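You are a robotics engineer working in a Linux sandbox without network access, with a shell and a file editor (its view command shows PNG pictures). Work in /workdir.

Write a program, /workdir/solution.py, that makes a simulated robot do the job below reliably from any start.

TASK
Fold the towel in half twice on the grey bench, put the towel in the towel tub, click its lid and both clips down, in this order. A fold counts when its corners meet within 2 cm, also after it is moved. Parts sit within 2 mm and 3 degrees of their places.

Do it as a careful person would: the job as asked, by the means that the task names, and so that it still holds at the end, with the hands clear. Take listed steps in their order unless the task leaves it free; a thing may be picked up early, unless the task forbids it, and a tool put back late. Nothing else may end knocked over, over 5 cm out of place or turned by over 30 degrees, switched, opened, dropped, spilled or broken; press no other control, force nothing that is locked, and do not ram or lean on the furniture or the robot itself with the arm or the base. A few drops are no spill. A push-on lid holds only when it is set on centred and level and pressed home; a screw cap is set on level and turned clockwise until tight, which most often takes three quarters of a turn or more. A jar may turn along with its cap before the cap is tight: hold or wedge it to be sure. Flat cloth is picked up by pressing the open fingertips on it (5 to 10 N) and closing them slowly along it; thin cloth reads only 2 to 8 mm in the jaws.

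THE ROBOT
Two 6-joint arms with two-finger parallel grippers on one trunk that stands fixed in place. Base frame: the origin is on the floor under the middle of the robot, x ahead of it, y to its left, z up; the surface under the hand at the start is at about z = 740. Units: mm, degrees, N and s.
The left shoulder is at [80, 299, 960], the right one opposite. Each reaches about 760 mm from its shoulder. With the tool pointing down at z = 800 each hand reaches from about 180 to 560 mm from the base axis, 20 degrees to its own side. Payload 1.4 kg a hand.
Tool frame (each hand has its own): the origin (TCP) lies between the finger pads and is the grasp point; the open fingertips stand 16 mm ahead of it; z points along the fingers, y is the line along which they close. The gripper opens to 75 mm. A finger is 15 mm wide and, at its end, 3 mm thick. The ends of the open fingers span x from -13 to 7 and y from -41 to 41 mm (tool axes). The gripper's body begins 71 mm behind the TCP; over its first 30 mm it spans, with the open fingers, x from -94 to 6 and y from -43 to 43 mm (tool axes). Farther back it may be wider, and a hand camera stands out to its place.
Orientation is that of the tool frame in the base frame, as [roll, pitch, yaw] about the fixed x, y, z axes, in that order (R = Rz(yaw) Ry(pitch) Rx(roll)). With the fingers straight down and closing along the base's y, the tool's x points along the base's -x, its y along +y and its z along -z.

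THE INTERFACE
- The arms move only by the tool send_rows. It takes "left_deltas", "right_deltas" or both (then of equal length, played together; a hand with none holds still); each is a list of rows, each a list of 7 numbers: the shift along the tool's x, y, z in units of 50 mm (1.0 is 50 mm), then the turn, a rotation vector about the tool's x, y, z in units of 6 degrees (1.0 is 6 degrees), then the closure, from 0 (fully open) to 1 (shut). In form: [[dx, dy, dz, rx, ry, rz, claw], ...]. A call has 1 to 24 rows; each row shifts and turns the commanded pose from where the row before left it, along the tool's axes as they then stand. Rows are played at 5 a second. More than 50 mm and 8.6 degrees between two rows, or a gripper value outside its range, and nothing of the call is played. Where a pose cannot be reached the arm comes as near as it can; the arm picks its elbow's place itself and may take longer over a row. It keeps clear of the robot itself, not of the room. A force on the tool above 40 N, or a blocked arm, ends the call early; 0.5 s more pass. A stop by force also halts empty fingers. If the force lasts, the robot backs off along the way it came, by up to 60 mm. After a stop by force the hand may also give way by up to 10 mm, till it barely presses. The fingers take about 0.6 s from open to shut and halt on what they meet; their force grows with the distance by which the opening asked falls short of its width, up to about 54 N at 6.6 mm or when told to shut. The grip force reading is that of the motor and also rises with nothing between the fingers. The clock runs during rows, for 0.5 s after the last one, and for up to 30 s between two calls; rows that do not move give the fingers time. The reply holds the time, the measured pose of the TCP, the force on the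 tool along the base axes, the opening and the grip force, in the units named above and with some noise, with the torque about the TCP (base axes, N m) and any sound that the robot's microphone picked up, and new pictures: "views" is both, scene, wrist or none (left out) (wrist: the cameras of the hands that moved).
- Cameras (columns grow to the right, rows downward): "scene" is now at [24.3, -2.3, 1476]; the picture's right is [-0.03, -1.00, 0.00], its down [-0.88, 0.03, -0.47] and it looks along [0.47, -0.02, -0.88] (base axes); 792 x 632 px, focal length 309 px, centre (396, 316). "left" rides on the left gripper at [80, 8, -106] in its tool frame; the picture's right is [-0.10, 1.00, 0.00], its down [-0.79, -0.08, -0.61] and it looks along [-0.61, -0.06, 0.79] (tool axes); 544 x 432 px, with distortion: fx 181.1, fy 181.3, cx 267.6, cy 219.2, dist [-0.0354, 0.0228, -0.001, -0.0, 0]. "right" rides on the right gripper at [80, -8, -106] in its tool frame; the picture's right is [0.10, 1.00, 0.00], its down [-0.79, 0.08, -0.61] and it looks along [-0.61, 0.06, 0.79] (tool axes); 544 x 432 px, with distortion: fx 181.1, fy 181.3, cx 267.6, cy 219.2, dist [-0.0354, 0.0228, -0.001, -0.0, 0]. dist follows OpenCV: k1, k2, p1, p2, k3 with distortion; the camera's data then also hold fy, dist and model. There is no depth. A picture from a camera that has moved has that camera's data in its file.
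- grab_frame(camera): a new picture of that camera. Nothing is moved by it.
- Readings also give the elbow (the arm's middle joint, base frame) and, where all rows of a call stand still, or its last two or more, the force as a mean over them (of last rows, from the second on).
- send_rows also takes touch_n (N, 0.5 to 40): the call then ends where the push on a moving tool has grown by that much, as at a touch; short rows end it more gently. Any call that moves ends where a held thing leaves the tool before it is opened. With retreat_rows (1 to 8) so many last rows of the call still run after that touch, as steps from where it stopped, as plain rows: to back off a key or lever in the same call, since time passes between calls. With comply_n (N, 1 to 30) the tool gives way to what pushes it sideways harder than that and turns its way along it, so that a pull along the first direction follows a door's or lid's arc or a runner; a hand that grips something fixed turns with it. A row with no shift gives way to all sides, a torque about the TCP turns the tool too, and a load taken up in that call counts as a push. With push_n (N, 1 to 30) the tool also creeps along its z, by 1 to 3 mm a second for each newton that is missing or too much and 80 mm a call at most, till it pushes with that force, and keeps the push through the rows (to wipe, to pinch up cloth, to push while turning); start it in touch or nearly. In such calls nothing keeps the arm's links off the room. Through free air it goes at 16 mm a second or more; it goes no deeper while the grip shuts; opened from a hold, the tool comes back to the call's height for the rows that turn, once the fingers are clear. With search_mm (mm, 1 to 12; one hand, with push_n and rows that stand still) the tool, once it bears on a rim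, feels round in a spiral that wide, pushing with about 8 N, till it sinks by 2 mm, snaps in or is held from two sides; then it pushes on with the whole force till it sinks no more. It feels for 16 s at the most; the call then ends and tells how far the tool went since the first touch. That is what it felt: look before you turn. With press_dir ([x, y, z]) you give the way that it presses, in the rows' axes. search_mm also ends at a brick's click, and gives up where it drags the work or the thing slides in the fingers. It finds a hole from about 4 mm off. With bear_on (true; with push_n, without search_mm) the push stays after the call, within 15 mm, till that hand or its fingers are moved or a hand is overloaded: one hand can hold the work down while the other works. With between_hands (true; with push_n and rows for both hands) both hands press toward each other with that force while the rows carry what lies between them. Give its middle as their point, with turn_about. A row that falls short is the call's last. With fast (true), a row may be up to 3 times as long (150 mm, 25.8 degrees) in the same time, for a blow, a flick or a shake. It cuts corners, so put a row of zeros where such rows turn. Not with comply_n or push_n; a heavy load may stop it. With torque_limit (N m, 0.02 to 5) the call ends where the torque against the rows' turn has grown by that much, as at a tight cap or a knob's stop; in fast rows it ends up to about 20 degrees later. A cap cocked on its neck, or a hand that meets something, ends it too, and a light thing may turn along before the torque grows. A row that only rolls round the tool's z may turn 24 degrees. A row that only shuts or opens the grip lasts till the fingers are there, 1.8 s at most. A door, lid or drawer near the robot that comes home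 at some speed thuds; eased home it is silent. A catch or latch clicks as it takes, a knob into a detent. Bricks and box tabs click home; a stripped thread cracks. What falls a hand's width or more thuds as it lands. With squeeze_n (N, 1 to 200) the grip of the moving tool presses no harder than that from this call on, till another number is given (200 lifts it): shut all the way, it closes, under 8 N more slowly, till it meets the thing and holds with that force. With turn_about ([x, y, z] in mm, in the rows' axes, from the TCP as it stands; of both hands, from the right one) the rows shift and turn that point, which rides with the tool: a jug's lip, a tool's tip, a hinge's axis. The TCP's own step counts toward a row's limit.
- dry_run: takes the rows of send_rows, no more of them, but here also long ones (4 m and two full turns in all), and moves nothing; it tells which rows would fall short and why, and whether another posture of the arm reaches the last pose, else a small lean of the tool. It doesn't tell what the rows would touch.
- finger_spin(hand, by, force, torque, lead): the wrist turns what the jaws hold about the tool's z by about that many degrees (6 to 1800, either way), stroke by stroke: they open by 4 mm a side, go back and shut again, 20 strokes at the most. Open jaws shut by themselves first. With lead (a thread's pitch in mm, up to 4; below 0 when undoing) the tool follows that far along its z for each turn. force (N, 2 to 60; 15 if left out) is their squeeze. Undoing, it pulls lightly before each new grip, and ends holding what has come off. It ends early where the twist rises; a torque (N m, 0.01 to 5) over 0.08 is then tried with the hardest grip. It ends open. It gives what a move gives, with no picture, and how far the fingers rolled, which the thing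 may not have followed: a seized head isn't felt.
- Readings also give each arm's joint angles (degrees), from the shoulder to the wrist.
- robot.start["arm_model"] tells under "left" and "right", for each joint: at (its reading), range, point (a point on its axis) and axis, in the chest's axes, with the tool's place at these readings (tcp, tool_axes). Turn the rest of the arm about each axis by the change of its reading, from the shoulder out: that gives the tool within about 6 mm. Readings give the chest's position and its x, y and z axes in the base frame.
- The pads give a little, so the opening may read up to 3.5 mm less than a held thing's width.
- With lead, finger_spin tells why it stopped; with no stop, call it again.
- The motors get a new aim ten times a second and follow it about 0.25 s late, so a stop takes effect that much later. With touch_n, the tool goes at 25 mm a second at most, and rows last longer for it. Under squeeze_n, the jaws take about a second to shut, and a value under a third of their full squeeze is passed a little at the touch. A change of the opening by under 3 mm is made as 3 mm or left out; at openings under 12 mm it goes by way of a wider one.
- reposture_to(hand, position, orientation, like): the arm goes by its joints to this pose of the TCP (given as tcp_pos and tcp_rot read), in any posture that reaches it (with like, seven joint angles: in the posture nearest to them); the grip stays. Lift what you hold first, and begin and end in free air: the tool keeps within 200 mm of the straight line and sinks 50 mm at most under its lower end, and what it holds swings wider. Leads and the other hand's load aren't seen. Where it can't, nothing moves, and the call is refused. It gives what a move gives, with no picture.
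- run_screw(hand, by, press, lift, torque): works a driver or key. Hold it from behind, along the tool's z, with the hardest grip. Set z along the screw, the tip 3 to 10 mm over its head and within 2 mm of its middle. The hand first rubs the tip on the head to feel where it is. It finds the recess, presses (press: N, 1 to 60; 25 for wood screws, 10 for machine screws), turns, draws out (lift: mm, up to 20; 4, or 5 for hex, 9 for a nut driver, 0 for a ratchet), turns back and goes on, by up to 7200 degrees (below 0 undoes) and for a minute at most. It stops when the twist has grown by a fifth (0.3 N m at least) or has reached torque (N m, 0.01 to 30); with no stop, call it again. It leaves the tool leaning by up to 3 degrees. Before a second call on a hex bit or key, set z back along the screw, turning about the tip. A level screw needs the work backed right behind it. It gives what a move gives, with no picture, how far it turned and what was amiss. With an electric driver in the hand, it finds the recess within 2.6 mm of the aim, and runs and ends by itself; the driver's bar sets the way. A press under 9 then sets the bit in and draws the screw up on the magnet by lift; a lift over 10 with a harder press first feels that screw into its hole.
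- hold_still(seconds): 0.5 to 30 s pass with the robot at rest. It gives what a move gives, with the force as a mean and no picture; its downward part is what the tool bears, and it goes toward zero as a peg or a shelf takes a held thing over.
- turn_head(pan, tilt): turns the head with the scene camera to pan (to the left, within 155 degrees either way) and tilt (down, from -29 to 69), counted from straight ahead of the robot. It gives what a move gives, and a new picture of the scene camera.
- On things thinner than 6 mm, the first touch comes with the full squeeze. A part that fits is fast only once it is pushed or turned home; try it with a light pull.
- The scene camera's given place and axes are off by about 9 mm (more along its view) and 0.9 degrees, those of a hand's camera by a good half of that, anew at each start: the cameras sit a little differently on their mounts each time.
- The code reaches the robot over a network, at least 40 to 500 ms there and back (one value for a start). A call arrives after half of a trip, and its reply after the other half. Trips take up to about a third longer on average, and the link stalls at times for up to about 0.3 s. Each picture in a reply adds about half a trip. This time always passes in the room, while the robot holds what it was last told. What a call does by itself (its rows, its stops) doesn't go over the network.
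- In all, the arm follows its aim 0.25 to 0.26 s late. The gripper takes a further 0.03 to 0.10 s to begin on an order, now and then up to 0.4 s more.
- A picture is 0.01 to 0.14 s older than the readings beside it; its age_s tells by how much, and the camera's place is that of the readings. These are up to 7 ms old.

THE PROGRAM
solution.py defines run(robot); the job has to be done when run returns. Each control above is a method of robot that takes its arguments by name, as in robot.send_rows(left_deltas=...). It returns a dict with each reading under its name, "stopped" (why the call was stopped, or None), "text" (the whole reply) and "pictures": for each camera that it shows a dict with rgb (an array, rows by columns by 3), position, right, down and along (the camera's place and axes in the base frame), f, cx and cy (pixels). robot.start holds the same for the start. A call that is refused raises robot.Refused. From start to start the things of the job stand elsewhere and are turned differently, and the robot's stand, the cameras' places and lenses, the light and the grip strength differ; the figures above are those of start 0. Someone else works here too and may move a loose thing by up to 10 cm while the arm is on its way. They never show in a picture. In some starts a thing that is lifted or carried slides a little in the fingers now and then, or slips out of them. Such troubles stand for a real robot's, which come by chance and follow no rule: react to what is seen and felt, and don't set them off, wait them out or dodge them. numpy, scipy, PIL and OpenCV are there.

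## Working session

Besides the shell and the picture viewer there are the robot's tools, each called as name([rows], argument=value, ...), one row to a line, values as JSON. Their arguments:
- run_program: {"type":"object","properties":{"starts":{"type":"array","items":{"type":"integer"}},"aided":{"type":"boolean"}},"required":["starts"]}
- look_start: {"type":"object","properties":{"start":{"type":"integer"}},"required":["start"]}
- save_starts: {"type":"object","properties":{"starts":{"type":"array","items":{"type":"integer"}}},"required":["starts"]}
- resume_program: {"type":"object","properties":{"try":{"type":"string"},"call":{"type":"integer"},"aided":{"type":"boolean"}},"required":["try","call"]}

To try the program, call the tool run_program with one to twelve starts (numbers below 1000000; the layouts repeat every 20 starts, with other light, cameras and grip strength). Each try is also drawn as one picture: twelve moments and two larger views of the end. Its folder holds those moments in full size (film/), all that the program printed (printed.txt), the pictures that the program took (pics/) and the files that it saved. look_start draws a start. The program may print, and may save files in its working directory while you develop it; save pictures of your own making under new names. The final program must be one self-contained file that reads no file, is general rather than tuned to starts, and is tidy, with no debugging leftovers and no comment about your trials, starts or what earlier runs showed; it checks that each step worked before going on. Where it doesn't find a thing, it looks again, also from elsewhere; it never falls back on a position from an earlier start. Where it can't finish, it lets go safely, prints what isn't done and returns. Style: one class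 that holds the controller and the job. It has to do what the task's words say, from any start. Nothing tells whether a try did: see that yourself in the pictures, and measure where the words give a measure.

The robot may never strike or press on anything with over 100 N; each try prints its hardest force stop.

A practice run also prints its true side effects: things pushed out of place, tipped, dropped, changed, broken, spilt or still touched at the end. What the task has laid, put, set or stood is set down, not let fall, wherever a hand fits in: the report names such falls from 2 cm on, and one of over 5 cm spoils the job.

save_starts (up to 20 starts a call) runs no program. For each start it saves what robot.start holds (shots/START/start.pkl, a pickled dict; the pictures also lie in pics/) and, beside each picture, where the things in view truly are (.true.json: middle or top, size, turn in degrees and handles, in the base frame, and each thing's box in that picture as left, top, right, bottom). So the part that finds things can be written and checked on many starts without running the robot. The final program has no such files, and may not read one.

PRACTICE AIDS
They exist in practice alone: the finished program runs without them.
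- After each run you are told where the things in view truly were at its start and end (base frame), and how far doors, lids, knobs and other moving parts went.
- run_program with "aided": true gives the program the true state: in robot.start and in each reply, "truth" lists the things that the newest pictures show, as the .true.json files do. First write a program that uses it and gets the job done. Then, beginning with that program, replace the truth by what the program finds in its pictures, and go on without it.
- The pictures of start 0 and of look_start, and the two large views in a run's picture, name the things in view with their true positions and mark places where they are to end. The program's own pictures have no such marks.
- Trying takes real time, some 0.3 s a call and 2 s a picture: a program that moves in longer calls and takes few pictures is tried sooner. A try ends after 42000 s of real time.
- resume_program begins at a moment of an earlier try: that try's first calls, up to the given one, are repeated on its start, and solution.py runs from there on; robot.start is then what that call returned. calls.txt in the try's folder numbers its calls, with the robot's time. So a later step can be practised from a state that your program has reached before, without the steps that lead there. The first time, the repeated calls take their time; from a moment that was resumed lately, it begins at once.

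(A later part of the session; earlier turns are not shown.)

run_program(starts=[2002,2003,3049,73088,3114,3006,3101,3135,503063,3108,503077,73085], aided=true)

```text
start 2002: the program ran to its end; ended at 268 s after 124 calls; force stops 0; side effects: none; picture: runs/088_start2002/film.png
truly, at the start (base frame, mm): towel middle [339.0, -205.0, 742.0], its own corners [[197.0, -382.0, 743.0], [477.0, -381.0, 741.0], [488.0, -30.0, 741.0], [193.0, -29.0, 741.0]], 95% lying open; grey bench top [419.0, 250.0, 740.0], turned -90.0 degrees; towel tub top [569.0, 120.0, 744.0], turned 92.0 degrees; towel tub middle [569.0, 120.0, 769.0], turned 92.0 degrees; blue tub lid middle [284.0, 181.0, 758.0], turned -87.0 degrees; crumpled t-shirt middle [322.0, 445.0, 770.0], its own corners (two of the hem, then the upper outer ends) [[245.0, 465.0, 742.0], [311.0, 416.0, 744.0], [310.0, 359.0, 741.0], [267.0, 534.0, 741.0]], the middle of its top edge [421.0, 420.0, 749.0], 18% lying open; left tub clip middle [278.0, 313.0, 754.0], turned to 99.9 degrees (shut 0.0, open 100.0); right tub clip middle [290.0, 49.0, 754.0], turned to 99.9 degrees (shut 0.0, open 100.0); folded orange t-shirt middle [322.0, 735.0, 771.0], turned -89.0 degrees; folded orange t-shirt middle [331.0, 728.0, 750.0], turned -91.0 degrees
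truly, at the end (base frame, mm): grey bench top [419.0, 250.0, 740.0], turned -90.0 degrees; towel tub middle [559.0, 110.0, 769.0], turned 92.0 degrees; blue tub lid middle [559.0, 110.0, 808.0], turned -88.0 degrees; crumpled t-shirt middle [322.0, 445.0, 770.0], its own corners (two of the hem, then the upper outer ends) [[245.0, 465.0, 742.0], [311.0, 416.0, 744.0], [310.0, 359.0, 741.0], [267.0, 534.0, 741.0]], the middle of its top edge [421.0, 420.0, 749.0], 18% lying open; folded orange t-shirt middle [322.0, 735.0, 771.0], turned -89.0 degrees; folded orange t-shirt middle [331.0, 728.0, 750.0], turned -91.0 degrees
truly, parts that move: left tub clip turns from 0 (shut) to 100 (open) degrees: 99.9 at the start, -0 to 99.9 on the way, -0 at the end; right tub clip turns from 0 (shut) to 100 (open) degrees: 99.9 at the start, -0 to 99.9 on the way, -0 at the end
The towel lies folded in the tub, and the lid and both clips are down.

start 2003: the program ran to its end; ended at 274 s after 127 calls; force stops 0; side effects: none; picture: runs/088_start2003/film.png
truly, at the start (base frame, mm): towel middle [463.0, -212.0, 742.0], its own corners [[319.0, -388.0, 743.0], [600.0, -389.0, 741.0], [613.0, -38.0, 741.0], [318.0, -35.0, 741.0]], 95% lying open; grey bench top [519.0, 250.0, 740.0], turned -90.0 degrees; towel tub top [652.0, 154.0, 744.0], turned 69.0 degrees; towel tub middle [652.0, 154.0, 769.0], turned 69.0 degrees; blue tub lid middle [389.0, 155.0, 758.0], turned -90.0 degrees; crumpled t-shirt middle [422.0, 445.0, 770.0], its own corners (two of the hem, then the upper outer ends) [[345.0, 465.0, 742.0], [411.0, 416.0, 744.0], [410.0, 359.0, 741.0], [367.0, 534.0, 741.0]], the middle of its top edge [521.0, 420.0, 749.0],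 18% lying open; right tub clip middle [389.0, 22.0, 754.0], turned to 99.9 degrees (shut 0.0, open 100.0); left tub clip middle [389.0, 288.0, 754.0], turned to 99.9 degrees (shut 0.0, open 100.0); folded orange t-shirt middle [422.0, 735.0, 771.0], turned -89.0 degrees; folded orange t-shirt middle [431.0, 728.0, 750.0], turned -91.0 degrees
truly, at the end (base frame, mm): grey bench top [519.0, 250.0, 740.0], turned -90.0 degrees; towel tub middle [655.0, 131.0, 769.0], turned 68.0 degrees; blue tub lid middle [655.0, 131.0, 808.0], turned -112.0 degrees; crumpled t-shirt middle [422.0, 445.0, 770.0], its own corners (two of the hem, then the upper outer ends) [[345.0, 465.0, 742.0], [411.0, 416.0, 744.0], [410.0, 359.0, 741.0], [367.0, 534.0, 741.0]], the middle of its top edge [521.0, 420.0, 749.0], 18% lying open; folded orange t-shirt middle [422.0, 735.0, 771.0], turned -89.0 degrees; folded orange t-shirt middle [431.0, 728.0, 750.0], turned -91.0 degrees
truly, parts that move: right tub clip turns from 0 (shut) to 100 (open) degrees: 99.9 at the start, -0 to 99.9 on the way, -0 at the end; left tub clip turns from 0 (shut) to 100 (open) degrees: 99.9 at the start, -0 to 99.9 on the way, -0 at the end; mailer front wall turns from 90 (shut) to 0 (open) degrees: 0 at the start, 0 to 0 on the way, 0 at the end
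The towel lies folded in the tub, and the lid and both clips are down.

start 3049: the program ran to its end; ended at 403 s after 186 calls; force stops 0; side effects: none; picture: runs/088_start3049/film.png
truly, at the start (base frame, mm): towel middle [477.0, -39.0, 742.0], its own corners [[327.0, -210.0, 743.0], [607.0, -221.0, 741.0], [634.0, 129.0, 741.0], [339.0, 143.0, 741.0]], 94% lying open; grey bench top [519.0, 400.0, 740.0], turned -90.0 degrees; towel tub top [657.0, 331.0, 744.0], turned -100.0 degrees; towel tub middle [657.0, 331.0, 769.0], turned -100.0 degrees; blue tub lid middle [384.0, 353.0, 758.0], turned -88.0 degrees; right tub clip middle [388.0, 221.0, 754.0], turned to 99.9 degrees (shut 0.0, open 100.0); left tub clip middle [380.0, 486.0, 754.0], turned to 99.9 degrees (shut 0.0, open 100.0); crumpled t-shirt middle [422.0, 595.0, 770.0], its own corners (two of the hem, then the upper outer ends) [[345.0, 615.0, 742.0], [411.0, 566.0, 744.0], [410.0, 509.0, 741.0], [367.0, 684.0, 741.0]], the middle of its top edge [521.0, 570.0, 749.0], 18% lying open
truly, at the end (base frame, mm): grey bench top [519.0, 400.0, 740.0], turned -90.0 degrees; towel tub middle [659.0, 315.0, 769.0], turned -102.0 degrees; blue tub lid middle [659.0, 315.0, 808.0], turned -102.0 degrees; crumpled t-shirt middle [422.0, 595.0, 770.0], its own corners (two of the hem, then the upper outer ends) [[345.0, 615.0, 742.0], [411.0, 566.0, 744.0], [410.0, 509.0, 741.0], [367.0, 684.0, 741.0]], the middle of its top edge [521.0, 570.0, 749.0], 18% lying open; folded orange t-shirt middle [422.0, 885.0, 771.0], turned -89.0 degrees; folded orange t-shirt middle [431.0, 878.0, 750.0], turned -91.0 degrees
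truly, parts that move: right tub clip turns from 0 (shut) to 100 (open) degrees: 99.9 at the start, -0 to 99.9 on the way, -0 at the end; left tub clip turns from 0 (shut) to 100 (open) degrees: 99.9 at the start, -0 to 99.9 on the way, -0 at the end; mailer front wall turns from 90 (shut) to 0 (open) degrees: 0 at the start, 0 to 0 on the way, 0 at the end
The towel lies folded in the tub, and the lid and both clips are down.

start 73088: the program ran to its end; ended at 355 s after 165 calls; force stops 0; side effects: none; picture: runs/088_start73088/film.png
truly, at the start (base frame, mm): towel middle [413.0, -111.0, 742.0], its own corners [[268.0, -286.0, 743.0], [549.0, -289.0, 741.0], [564.0, 62.0, 741.0], [269.0, 67.0, 741.0]], 94% lying open; grey bench top [469.0, 300.0, 740.0], turned -90.0 degrees; towel tub top [602.0, 266.0, 744.0], turned -3.0 degrees; towel tub middle [602.0, 266.0, 769.0], turned -3.0 degrees; blue tub lid middle [335.0, 210.0, 758.0], turned -97.0 degrees; right tub clip middle [319.0, 79.0, 754.0], turned to 99.9 degrees (shut 0.0, open 100.0); left tub clip middle [351.0, 342.0, 754.0], turned to 99.9 degrees (shut 0.0, open 100.0); crumpled t-shirt middle [372.0, 495.0, 770.0], its own corners (two of the hem, then the upper outer ends) [[295.0, 515.0, 742.0], [361.0, 466.0, 744.0], [360.0, 409.0, 741.0], [317.0, 584.0, 741.0]], the middle of its top edge [471.0, 470.0, 749.0], 18% lying open
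truly, at the end (base frame, mm): grey bench top [469.0, 300.0, 740.0], turned -90.0 degrees; towel tub middle [588.0, 268.0, 769.0], turned -3.0 degrees; blue tub lid middle [588.0, 268.0, 808.0], turned -3.0 degrees; crumpled t-shirt middle [372.0, 495.0, 770.0], its own corners (two of the hem, then the upper outer ends) [[295.0, 515.0, 742.0], [361.0, 466.0, 744.0], [360.0, 409.0, 741.0], [317.0, 584.0, 741.0]], the middle of its top edge [471.0, 470.0, 749.0], 18% lying open; folded orange t-shirt middle [372.0, 785.0, 771.0], turned -89.0 degrees; folded orange t-shirt middle [381.0, 778.0, 750.0], turned -91.0 degrees; left tub clip middle [468.0, 274.0, 785.0], turned to -0.0 degrees (shut 0.0, open 100.0)
truly, parts that move: right tub clip turns from 0 (shut) to 100 (open) degrees: 99.9 at the start, -0 to 99.9 on the way, -0 at the end; left tub clip turns from 0 (shut) to 100 (open) degrees: 99.9 at the start, -0 to 99.9 on the way, -0 at the end
The towel lies folded in the tub, and the lid and both clips are down.

start 3114: the program ran to its end; ended at 305 s after 132 calls; force stops 0; side effects: none; picture: runs/088_start3114/film.png
truly, at the start (base frame, mm): towel middle [414.0, -149.0, 742.0], its own corners [[266.0, -321.0, 743.0], [546.0, -330.0, 741.0], [569.0, 21.0, 741.0], [274.0, 32.0, 741.0]], 94% lying open; grey bench top [519.0, 300.0, 740.0], turned -90.0 degrees; towel tub top [643.0, 203.0, 744.0], turned -171.0 degrees; towel tub middle [643.0, 203.0, 769.0], turned -171.0 degrees; blue tub lid middle [380.0, 209.0, 758.0], turned -91.0 degrees; right tub clip middle [378.0, 76.0, 754.0], turned to 99.9 degrees (shut 0.0, open 100.0); left tub clip middle [383.0, 341.0, 754.0], turned to 99.9 degrees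 (shut 0.0, open 100.0); crumpled t-shirt middle [422.0, 495.0, 770.0], its own corners (two of the hem, then the upper outer ends) [[345.0, 515.0, 742.0], [411.0, 466.0, 744.0], [410.0, 409.0, 741.0], [367.0, 584.0, 741.0]], the middle of its top edge [521.0, 470.0, 749.0], 18% lying open
truly, at the end (base frame, mm): grey bench top [519.0, 300.0, 740.0], turned -90.0 degrees; towel tub middle [630.0, 201.0, 769.0], turned -171.0 degrees; blue tub lid middle [630.0, 201.0, 808.0], turned 9.0 degrees; crumpled t-shirt middle [422.0, 495.0, 770.0], its own corners (two of the hem, then the upper outer ends) [[345.0, 515.0, 742.0], [411.0, 466.0, 744.0], [410.0, 409.0, 741.0], [367.0, 584.0, 741.0]], the middle of its top edge [521.0, 470.0, 749.0], 18% lying open; folded orange t-shirt middle [422.0, 785.0, 771.0], turned -89.0 degrees; folded orange t-shirt middle [431.0, 778.0, 750.0], turned -91.0 degrees
truly, parts that move: right tub clip turns from 0 (shut) to 100 (open) degrees: 99.9 at the start, -0 to 99.9 on the way, -0 at the end; left tub clip turns from 0 (shut) to 100 (open) degrees: 99.9 at the start, -0 to 99.9 on the way, -0 at the end; mailer front wall turns from 90 (shut) to 0 (open) degrees: 0 at the start, 0 to 0 on the way, 0 at the end
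The towel lies folded in the tub, and the lid and both clips are down.

start 3006: the program ran to its end; ended at 304 s after 132 calls; force stops 0; side effects: none; picture: runs/088_start3006/film.png
truly, at the start (base frame, mm): towel middle [389.0, -155.0, 742.0], its own corners [[247.0, -332.0, 743.0], [527.0, -331.0, 741.0], [538.0, 20.0, 741.0], [243.0, 21.0, 741.0]], 95% lying open; grey bench top [469.0, 300.0, 740.0], turned -90.0 degrees; towel tub top [614.0, 160.0, 744.0], turned 168.0 degrees; towel tub middle [614.0, 160.0, 769.0], turned 168.0 degrees; blue tub lid middle [332.0, 173.0, 758.0], turned -92.0 degrees; left tub clip middle [337.0, 305.0, 754.0], turned to 99.9 degrees (shut 0.0, open 100.0); right tub clip middle [327.0, 40.0, 754.0], turned to 99.9 degrees (shut 0.0, open 100.0); crumpled t-shirt middle [372.0, 495.0, 770.0], its own corners (two of the hem, then the upper outer ends) [[295.0, 515.0, 742.0], [361.0, 466.0, 744.0], [360.0, 409.0, 741.0], [317.0, 584.0, 741.0]], the middle of its top edge [471.0, 470.0, 749.0], 18% lying open
truly, at the end (base frame, mm): grey bench top [469.0, 300.0, 740.0], turned -90.0 degrees; towel tub middle [605.0, 150.0, 769.0], turned 168.0 degrees; blue tub lid middle [605.0, 150.0, 808.0], turned -12.0 degrees; crumpled t-shirt middle [372.0, 495.0, 770.0], its own corners (two of the hem, then the upper outer ends) [[295.0, 515.0, 742.0], [361.0, 466.0, 744.0], [360.0, 409.0, 741.0], [317.0, 584.0, 741.0]], the middle of its top edge [471.0, 470.0, 749.0], 18% lying open; folded orange t-shirt middle [372.0, 785.0, 771.0], turned -89.0 degrees; folded orange t-shirt middle [381.0, 778.0, 750.0], turned -91.0 degrees
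truly, parts that move: left tub clip turns from 0 (shut) to 100 (open) degrees: 99.9 at the start, -0 to 99.9 on the way, -0 at the end; right tub clip turns from 0 (shut) to 100 (open) degrees: 99.9 at the start, -0 to 99.9 on the way, -0 at the end
The towel lies folded in the tub, and the lid and both clips are down.

start 3101: the program ran to its end; ended at 271 s after 122 calls; force stops 0; side effects: none; picture: runs/088_start3101/film.png
truly, at the start (base frame, mm): towel middle [389.0, -105.0, 742.0], its own corners [[247.0, -282.0, 743.0], [527.0, -281.0, 741.0], [538.0, 70.0, 741.0], [243.0, 71.0, 741.0]], 95% lying open; grey bench top [469.0, 350.0, 740.0], turned -90.0 degrees; towel tub top [600.0, 241.0, 744.0], turned -95.0 degrees; towel tub middle [600.0, 241.0, 769.0], turned -95.0 degrees; blue tub lid middle [337.0, 254.0, 758.0], turned -92.0 degrees; crumpled t-shirt middle [372.0, 545.0, 770.0], its own corners (two of the hem, then the upper outer ends) [[295.0, 565.0, 742.0], [361.0, 516.0, 744.0], [360.0, 459.0, 741.0], [317.0, 634.0, 741.0]], the middle of its top edge [471.0, 520.0, 749.0], 18% lying open; left tub clip middle [340.0, 386.0, 754.0], turned to 99.9 degrees (shut 0.0, open 100.0); right tub clip middle [333.0, 121.0, 754.0], turned to 99.9 degrees (shut 0.0, open 100.0); folded orange t-shirt middle [372.0, 835.0, 771.0], turned -89.0 degrees; folded orange t-shirt middle [381.0, 828.0, 750.0], turned -91.0 degrees
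truly, at the end (base frame, mm): grey bench top [469.0, 350.0, 740.0], turned -90.0 degrees; towel tub middle [595.0, 231.0, 769.0], turned -95.0 degrees; blue tub lid middle [595.0, 231.0, 808.0], turned -95.0 degrees; crumpled t-shirt middle [372.0, 545.0, 770.0], its own corners (two of the hem, then the upper outer ends) [[295.0, 565.0, 742.0], [361.0, 516.0, 744.0], [360.0, 459.0, 741.0], [317.0, 634.0, 741.0]], the middle of its top edge [471.0, 520.0, 749.0], 18% lying open; folded orange t-shirt middle [372.0, 835.0, 771.0], turned -89.0 degrees; folded orange t-shirt middle [381.0, 828.0, 750.0], turned -91.0 degrees; left tub clip middle [605.0, 352.0, 785.0], turned to -0.0 degrees (shut 0.0, open 100.0)
truly, parts that move: left tub clip turns from 0 (shut) to 100 (open) degrees: 99.9 at the start, -0 to 99.9 on the way, -0 at the end; right tub clip turns from 0 (shut) to 100 (open) degrees: 99.9 at the start, -0 to 99.9 on the way, -0 at the end
The towel lies folded in the tub, and the lid and both clips are down.

start 3135: the program ran to its end; ended at 232 s after 94 calls; force stops 0; side effects: none; picture: runs/088_start3135/film.png
truly, at the start (base frame, mm): towel middle [518.0, -155.0, 742.0], its own corners [[375.0, -332.0, 743.0], [656.0, -332.0, 741.0], [667.0, 20.0, 741.0], [372.0, 21.0, 741.0]], 94% lying open; grey bench top [569.0, 300.0, 740.0], turned -90.0 degrees; towel tub top [696.0, 251.0, 744.0], turned 6.0 degrees; towel tub middle [696.0, 251.0, 769.0], turned 6.0 degrees; blue tub lid middle [429.0, 185.0, 758.0], turned -84.0 degrees; right tub clip middle [442.0, 53.0, 754.0], turned to 99.9 degrees (shut 0.0, open 100.0); crumpled t-shirt middle [472.0, 495.0, 770.0], its own corners (two of the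 hem, then the upper outer ends) [[395.0, 515.0, 742.0], [461.0, 466.0, 744.0], [460.0, 409.0, 741.0], [417.0, 584.0, 741.0]], the middle of its top edge [571.0, 470.0, 749.0], 18% lying open; left tub clip middle [416.0, 316.0, 754.0], turned to 99.9 degrees (shut 0.0, open 100.0); folded orange t-shirt middle [472.0, 785.0, 771.0], turned -89.0 degrees; folded orange t-shirt middle [481.0, 778.0, 750.0], turned -91.0 degrees
truly, at the end (base frame, mm): towel middle [466.0, -88.0, 748.0], its own corners [[379.0, -23.0, 749.0], [377.0, -30.0, 745.0], [383.0, -22.0, 753.0], [379.0, -20.0, 752.0]], 26% lying open; grey bench top [569.0, 300.0, 740.0], turned -90.0 degrees; towel tub top [453.0, -88.0, 744.0], turned 1.0 degrees; towel tub middle [453.0, -88.0, 769.0], turned 1.0 degrees; blue tub lid middle [427.0, 146.0, 789.0], turned -69.0 degrees; crumpled t-shirt middle [472.0, 495.0, 770.0], its own corners (two of the hem, then the upper outer ends) [[395.0, 515.0, 742.0], [461.0, 466.0, 744.0], [460.0, 409.0, 741.0], [417.0, 584.0, 741.0]], the middle of its top edge [571.0, 470.0, 749.0], 18% lying open; folded orange t-shirt middle [472.0, 785.0, 771.0], turned -89.0 degrees; left tub clip middle [380.0, 266.0, 758.0], turned to 98.4 degrees (shut 0.0, open 100.0); folded orange t-shirt middle [481.0, 778.0, 750.0], turned -91.0 degrees
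truly, parts that move: right tub clip turns from 0 (shut) to 100 (open) degrees: 99.9 at the start, 98.9 to 99.9 on the way, 98.9 at the end; left tub clip turns from 0 (shut) to 100 (open) degrees: 99.9 at the start, 98.4 to 99.9 on the way, 98.4 at the end; mailer right front ear turns from 90 (shut) to 0 (open) degrees: -0 at the start, -0 to -0 on the way, -0 at the end; mailer front wall turns from 90 (shut) to 0 (open) degrees: 0 at the start, 0 to 0 on the way, 0 at the end
Stopped: cannot find the lid. Not done: click the lid on, click both clips down, slide the tub back.

start 503063: the program ran to its end; ended at 357 s after 140 calls; force stops 0; side effects: none; picture: runs/088_start503063/film.png
truly, at the start (base frame, mm): towel middle [463.0, -212.0, 742.0], its own corners [[319.0, -388.0, 743.0], [600.0, -389.0, 741.0], [613.0, -38.0, 741.0], [318.0, -35.0, 741.0]], 95% lying open; grey bench top [519.0, 250.0, 740.0], turned -90.0 degrees; towel tub top [652.0, 154.0, 744.0], turned 69.0 degrees; towel tub middle [652.0, 154.0, 769.0], turned 69.0 degrees; blue tub lid middle [389.0, 155.0, 758.0], turned -90.0 degrees; crumpled t-shirt middle [422.0, 445.0, 770.0], its own corners (two of the hem, then the upper outer ends) [[345.0, 465.0, 742.0], [411.0, 416.0, 744.0], [410.0, 359.0, 741.0], [367.0, 534.0, 741.0]], the middle of its top edge [521.0, 420.0, 749.0], 18% lying open; left tub clip middle [389.0, 288.0, 754.0], turned to 99.9 degrees (shut 0.0, open 100.0); right tub clip middle [389.0, 22.0, 754.0], turned to 99.9 degrees (shut 0.0, open 100.0); folded orange t-shirt middle [422.0, 735.0, 771.0], turned -89.0 degrees; folded orange t-shirt middle [431.0, 728.0, 750.0], turned -91.0 degrees
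truly, at the end (base frame, mm): grey bench top [519.0, 250.0, 740.0], turned -90.0 degrees; towel tub middle [650.0, 137.0, 769.0], turned 69.0 degrees; blue tub lid middle [650.0, 137.0, 808.0], turned -111.0 degrees; crumpled t-shirt middle [422.0, 445.0, 770.0], its own corners (two of the hem, then the upper outer ends) [[345.0, 465.0, 742.0], [411.0, 416.0, 744.0], [410.0, 359.0, 741.0], [367.0, 534.0, 741.0]], the middle of its top edge [521.0, 420.0, 749.0], 18% lying open; folded orange t-shirt middle [422.0, 735.0, 771.0], turned -89.0 degrees; folded orange t-shirt middle [431.0, 728.0, 750.0], turned -91.0 degrees
truly, parts that move: left tub clip turns from 0 (shut) to 100 (open) degrees: 99.9 at the start, -0 to 99.9 on the way, -0 at the end; right tub clip turns from 0 (shut) to 100 (open) degrees: 99.9 at the start, -0 to 99.9 on the way, -0 at the end; mailer right front ear turns from 90 (shut) to 0 (open) degrees: -0 at the start, -0 to -0 on the way, -0 at the end; mailer front wall turns from 90 (shut) to 0 (open) degrees: 0 at the start, 0 to 0 on the way, 0 at the end
The towel lies folded in the tub, and the lid and both clips are down.

start 3108: the program ran to its end; ended at 298 s after 140 calls; force stops 0; side effects: none; picture: runs/088_start3108/film.png
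truly, at the start (base frame, mm): towel middle [413.0, -111.0, 742.0], its own corners [[268.0, -286.0, 743.0], [549.0, -289.0, 741.0], [564.0, 62.0, 741.0], [269.0, 67.0, 741.0]], 94% lying open; grey bench top [469.0, 300.0, 740.0], turned -90.0 degrees; towel tub top [602.0, 266.0, 744.0], turned -3.0 degrees; towel tub middle [602.0, 266.0, 769.0], turned -3.0 degrees; blue tub lid middle [335.0, 210.0, 758.0], turned -97.0 degrees; right tub clip middle [319.0, 79.0, 754.0], turned to 99.9 degrees (shut 0.0, open 100.0); crumpled t-shirt middle [372.0, 495.0, 770.0], its own corners (two of the hem, then the upper outer ends) [[295.0, 515.0, 742.0], [361.0, 466.0, 744.0], [360.0, 409.0, 741.0], [317.0, 584.0, 741.0]], the middle of its top edge [471.0, 470.0, 749.0], 18% lying open; left tub clip middle [351.0, 342.0, 754.0], turned to 99.9 degrees (shut 0.0, open 100.0); folded orange t-shirt middle [372.0, 785.0, 771.0], turned -89.0 degrees; folded orange t-shirt middle [381.0, 778.0, 750.0], turned -91.0 degrees
truly, at the end (base frame, mm): grey bench top [469.0, 300.0, 740.0], turned -90.0 degrees; towel tub middle [594.0, 258.0, 769.0], turned -3.0 degrees; blue tub lid middle [594.0, 258.0, 808.0], turned -3.0 degrees; crumpled t-shirt middle [372.0, 495.0, 770.0], its own corners (two of the hem, then the upper outer ends) [[295.0, 515.0, 742.0], [361.0, 466.0, 744.0], [360.0, 409.0, 741.0], [317.0, 584.0, 741.0]], the middle of its top edge [471.0, 470.0, 749.0], 18% lying open; folded orange t-shirt middle [372.0, 785.0, 771.0], turned -89.0 degrees; folded orange t-shirt middle [381.0, 778.0, 750.0], turned -91.0 degrees; left tub clip middle [473.0, 264.0, 785.0], turned to -0.0 degrees (shut 0.0, open 100.0)
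truly, parts that move: right tub clip turns from 0 (shut) to 100 (open) degrees: 99.9 at the start, -0 to 99.9 on the way, -0 at the end; left tub clip turns from 0 (shut) to 100 (open) degrees: 99.9 at the start, 0 to 99.9 on the way, -0 at the end
The towel lies folded in the tub, and the lid and both clips are down.

start 503077: the program ran to its end; ended at 280 s after 122 calls; force stops 0; side effects: none; picture: runs/088_start503077/film.png
truly, at the start (base frame, mm): towel middle [428.0, -167.0, 742.0], its own corners [[268.0, -328.0, 743.0], [547.0, -357.0, 741.0], [594.0, -9.0, 741.0], [301.0, 23.0, 741.0]], 94% lying open; grey bench top [469.0, 250.0, 740.0], turned -90.0 degrees; towel tub top [607.0, 186.0, 744.0], turned -84.0 degrees; towel tub middle [607.0, 186.0, 769.0], turned -84.0 degrees; blue tub lid middle [346.0, 156.0, 758.0], turned -89.0 degrees; left tub clip middle [343.0, 288.0, 754.0], turned to 99.9 degrees (shut 0.0, open 100.0); right tub clip middle [349.0, 23.0, 754.0], turned to 99.9 degrees (shut 0.0, open 100.0); crumpled t-shirt middle [372.0, 445.0, 770.0], its own corners (two of the hem, then the upper outer ends) [[295.0, 465.0, 742.0], [361.0, 416.0, 744.0], [360.0, 359.0, 741.0], [317.0, 534.0, 741.0]], the middle of its top edge [471.0, 420.0, 749.0], 18% lying open
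truly, at the end (base frame, mm): grey bench top [469.0, 250.0, 740.0], turned -90.0 degrees; towel tub middle [601.0, 183.0, 769.0], turned -84.0 degrees; blue tub lid middle [601.0, 183.0, 808.0], turned -84.0 degrees; crumpled t-shirt middle [372.0, 445.0, 770.0], its own corners (two of the hem, then the upper outer ends) [[295.0, 465.0, 742.0], [361.0, 416.0, 744.0], [360.0, 359.0, 741.0], [317.0, 534.0, 741.0]], the middle of its top edge [471.0, 420.0, 749.0], 18% lying open; folded orange t-shirt middle [372.0, 735.0, 771.0], turned -89.0 degrees; folded orange t-shirt middle [381.0, 728.0, 750.0], turned -91.0 degrees
truly, parts that move: left tub clip turns from 0 (shut) to 100 (open) degrees: 99.9 at the start, -0 to 99.9 on the way, -0 at the end; right tub clip turns from 0 (shut) to 100 (open) degrees: 99.9 at the start, -0 to 99.9 on the way, -0 at the end
The towel lies folded in the tub, and the lid and both clips are down.

start 73085: the program ran to its end; ended at 311 s after 135 calls; force stops 0; side effects: none; picture: runs/088_start73085/film.png
truly, at the start (base frame, mm): towel middle [407.0, -41.0, 742.0], its own corners [[253.0, -208.0, 743.0], [532.0, -227.0, 741.0], [568.0, 123.0, 741.0], [273.0, 145.0, 741.0]], 94% lying open; grey bench top [519.0, 400.0, 740.0], turned -90.0 degrees; towel tub top [672.0, 378.0, 744.0], turned -8.0 degrees; towel tub middle [672.0, 378.0, 769.0], turned -8.0 degrees; blue tub lid middle [380.0, 329.0, 758.0], turned -95.0 degrees; right tub clip middle [369.0, 197.0, 754.0], turned to 99.9 degrees (shut 0.0, open 100.0); left tub clip middle [391.0, 461.0, 754.0], turned to 99.9 degrees (shut 0.0, open 100.0); crumpled t-shirt middle [422.0, 595.0, 770.0], its own corners (two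 of the hem, then the upper outer ends) [[345.0, 615.0, 742.0], [411.0, 566.0, 744.0], [410.0, 509.0, 741.0], [367.0, 684.0, 741.0]], the middle of its top edge [521.0, 570.0, 749.0], 18% lying open
truly, at the end (base frame, mm): grey bench top [519.0, 400.0, 740.0], turned -90.0 degrees; towel tub middle [667.0, 379.0, 769.0], turned -9.0 degrees; blue tub lid middle [667.0, 379.0, 808.0], turned -9.0 degrees; crumpled t-shirt middle [422.0, 595.0, 770.0], its own corners (two of the hem, then the upper outer ends) [[345.0, 615.0, 742.0], [411.0, 566.0, 744.0], [410.0, 509.0, 741.0], [367.0, 684.0, 741.0]], the middle of its top edge [521.0, 570.0, 749.0], 18% lying open; left tub clip middle [548.0, 398.0, 785.0], turned to -0.0 degrees (shut 0.0, open 100.0); folded orange t-shirt middle [422.0, 885.0, 771.0], turned -89.0 degrees; folded orange t-shirt middle [431.0, 878.0, 750.0], turned -91.0 degrees
truly, parts that move: right tub clip turns from 0 (shut) to 100 (open) degrees: 99.9 at the start, -0 to 99.9 on the way, -0 at the end; left tub clip turns from 0 (shut) to 100 (open) degrees: 99.9 at the start, -0 to 99.9 on the way, -0 at the end; mailer right front ear turns from 90 (shut) to 0 (open) degrees: -0 at the start, -0 to -0 on the way, -0 at the end; mailer front wall turns from 90 (shut) to 0 (open) degrees: 0 at the start, 0 to 0 on the way, 0 at the end
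The towel lies folded in the tub, and the lid and both clips are down.
```

```bash
cd /workdir; ls; ls dev; cat runs/088_start3135/log.txt | tail -60; wc -l dev/core.py dev/job.py
```

```text
__pycache__
dev
pics
runs
shots
solution.py
start0
tab.py
a1.py
a10.py
a11.py
a2.py
a3.py
a4.py
a5.py
a6.py
a7.py
a8.py
a9.py
arm0.py
b1.py
b2.py
b3.py
b4.py
b5.py
base0.py
base1.py
bm.py
c.py
c1.py
c2.py
c3.py
c4.py
cl.py
clean_030.py
clean_079.py
core.py
core_013.py
core_017.py
core_018.py
core_019.py
core_020.py
core_025.py
core_028.py
core_029.py
core_032.py
core_034.py
core_035.py
core_042.py
core_047.py
core_048.py
core_052.py
core_053.py
core_063.py
core_074.py
core_077.py
core_078.py
core_081.py
core_old.py
cur.py
d1.py
d2.py
d3.py
dbg.py
e1.py
e2.py
e3.py
e4.py
e5.py
e6.py
e7.py
e78.py
e79.py
e8.py
e80.py
e81.py
e82.py
e83.py
e9.py
ed.py
exp.py
f1.py
f2.py
f3.py
f4.py
f5.py
f6.py
f7.py
fake.py
fb.py
g1.py
g2.py
g3.py
g4.py
g5.py
g6.py
go.sh
grip.pkl
h1.py
h2.py
ids.py
job.py
job_013.py
job_017.py
job_018.py
job_019.py
job_020.py
job_025.py
job_028.py
job_029.py
job_032.py
job_034.py
job_035.py
job_042.py
job_047.py
job_048.py
job_052.py
job_053.py
job_063.py
job_074.py
job_077.py
job_078.py
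job_081.py
kin.py
lid.py
log.txt
m1.py
m2.py
m3.py
mk.sh
mock.py
mont.py
mv.py
mv2.py
n2.py
n3.py
n4.py
n5.py
n6.py
n7.py
n8.py
n9.py
off.py
old.py
p1.py
p2.py
p3.py
p4.py
p5.py
p6.py
p7.py
p8.py
p9.py
pl.sh
pm.py
poses.pkl
pp.py
q1.py
r1.py
rel.py
res.py
res2.py
sl.sh
sm.py
smoke.py
smoke2.py
st.py
t1.py
t2.py
t3.py
t_f1.py
t_f2.py
t_l1.py
t_n1.py
t_n2.py
t_pat.py
t_taut.py
t_v1.py
t_v2.py
t_v3.py
t_v4.py
t_w1.py
t_w2.py
tw.sh
v1.py
v2.py
v3.py
v4.py
v5.py
v6.py
vis.py
w1.py
    take_hems (438 (-10.4 13.9))
#29 t78 r195 second_fold  r(439 -318 163) e2 o2.9 | d 10 4 254 257 x255 c0(366 -314 912) c3(365 -125 742) top 913
    box ((444 187 2.0) 0.04 (153 80))
#32 t84 r226 second_fold  r(439 -132 11.3) e2 o2.9 | d 12 4 13 17 x19 c0(365 -112 746) c3(365 -125 742) top 762
#36 t94 r273 second_fold  r(437 -191 68) e2 o2.9 | d 12 4 53 62 x62 c0(378 -145 790) c3(365 -126 742) top 814
#39 t98 r289 second_fold  r(442 -152 11.8) e2 o2.9 | d 13 4 6 18 x19 c0(368 -130 746) c3(365 -126 742) top 766
#41 t101 r300 second_fold  r(442 -143 57) e7 o29.8 | d 9 4 7 12 x14 c0(367 -127 744) c3(364 -121 742) top 765
#42 t104 r302 see_folded  r(462 -187 110) e2 o74.9 | 
    find_bench_end ((434 -360 740) -1.2)
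    box ((442 140 6.0) -0.21 (153 178))
    see_folded ((443 226 6.0) 180)
#44 t108 r306 slide_folded  r(446 -221 22.0) e2 o74.9 | 
#46 t118 r364 slide_folded  r(441 -290 27.5) e4 o74.9 | d 9 5 7 16 x15 c0(519 -362 744) c3(522 -367 739) top 757
#47 t122 r367 see_folded  r(468 -331 112) e2 o74.9 | 
    find_bench_end ((442 -361 740) -1.2)
    box ((446 68 6.0) 2.2 (150 175))
    see_folded ((450 -18.9 6.0) 2.2)
    refine (scene (tub) 0.82)(714 244 5.3)
    refine (scene (lid) 0.82)(445 180 -0.00 -0.00 0.01 95)
#50 t128 r373 take_tub  l(680 285 137) e3 o46.0 | 
    refine (left (tub) 0.61)(713 244 5.5)
#52 t132 r377 take_tub  l(674 345 37) e3 o2.7 | tub(697 248 769 6.0 0)
#53 t135 r381 take_hems  r(465 -401 3.1) e3 o74.9 | 
#54 t140 r390 take_hems  r(466 -366 -0.12) e2 o25.8 | 
#55 t143 r411 take_hems  r(466 -365 7.3) e6 o5.1 | d 10 4 5 13 x14 c0(519 -366 748) c3(521 -371 747) top 756
#56 t145 r421 take_hems  r(465 -364 23.0) e3 o4.9 | d 9 3 7 13 x15 c0(517 -364 768) c3(519 -371 765) top 772
    take_hems (467 (17.0 15.3))
#57 t149 r456 take_packet  r(466 -273 243) e3 o4.9 | d 9 6 8 14 x13 c0(515 -258 991) c3(517 -264 997) top 998
    take_packet (160 15.0)
#59 t158 r527 fetch_tub  l(436 -0.23 39) e6 o2.7 | d 10 7 8 15 x14 c0(516 -258 992) c3(518 -265 997) top 999 tub(453 -88 769 1.0 0)
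#60 t161 r546 release  l(431 2.8 135) e3 o29.6 | 
    refine (left (tub) 0.62)(461 -100 0.59)
#62 t166 r578 park  l(260 560 241) e1 o29.6 | d 9 8 8 16 x15 c0(516 -258 992) c3(518 -265 997) top 999
    refine (scene (tub) 0.88)(461 -94 0.74)
#65 t171 r615 lay_packet  r(514 -85 244) e3 o4.9 | d 9 6 9 16 x17 c0(502 -25.0 991) c3(507 -19.0 996) top 997
    refine (scene (tub) 0.73)(460 -94 0.73)
#69 t180 r691 lay_packet  r(412 -81 21.2) e11 o4.9 | d 10 10 5 16 x15 c0(393 -25.0 767) c3(392 -20.0 769) top 780
#71 t184 r710 lay_packet  r(391 -86 97) e4 o30.0 | d 9 4 4 14 x13 c0(379 -23.0 749) c3(379 -20.0 752) top 759
#72 t190 r714 park  r(258 -560 240) e2 o30.0 | 
    refine (scene (tub) 0.88)(460 -95 0.50)
#74 t196 r719 take_handle  l(442 180 132) e2 o44.6 | 
    refine (left (lid) 0.54)(441 178 -0.00 -0.00 0.01 95)
#76 t199 r723 take_handle  l(441 179 22.6) e2 o15.4 | 
    refine (left (lid) 0.53)(442 178 -0.79 -0.40 -0.17 95)
   >> 78 ['stopped in row 10 (left hand): the held thing left the tool']
#78 t203 r732 set_lid LOST l(447 91 106) e0 o0.0 | d 8 4 4 12 x12 c0(379 -23.0 749) c3(379 -20.0 752) top 759 lid(428 144 781 -69 12) clips 98 99
#79 t206 r735 release  l(446 92 183) e4 o74.9 | 
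#80 t211 r738 park  l(260 559 241) e1 o74.9 | 
    refine (scene (lid) 0)(449 138 0.00 0.00 0.00 111)
    refine (scene (tub) 0.80)(460 -95 0.61)
    refine (scene (lid) 0)(448 139 0.00 0.00 0.00 112)
    refine (scene (lid) 0)(448 139 0.00 0.00 0.00 112)
    refine (scene (lid) 0)(449 137 0.00 0.00 0.00 111)
    refine (scene (lid) 0)(448 141 0.00 0.00 0.00 111)
PRINT Stopped: cannot find the lid. Not done: click the lid on, click both clips down, slide the tub back.
#90 t225 r754 release  l(259 559 314) e6 o74.9 | 
#91 t227 r756 park  l(260 560 242) e2 o74.9 | 
#92 t230 r758 release  r(259 -559 314) e6 o74.7 | 
#93 t232 r759 park  r(259 -560 243) e3 o74.7 | 
END d 8 4 4 12 x12 c0(379 -23.0 749) c3(379 -20.0 752) top 759 tub(453 -88 769 1.0 0) lid(428 144 781 -69 12) clips 98 99
  611 dev/core.py
  696 dev/job.py
 1307 total
```

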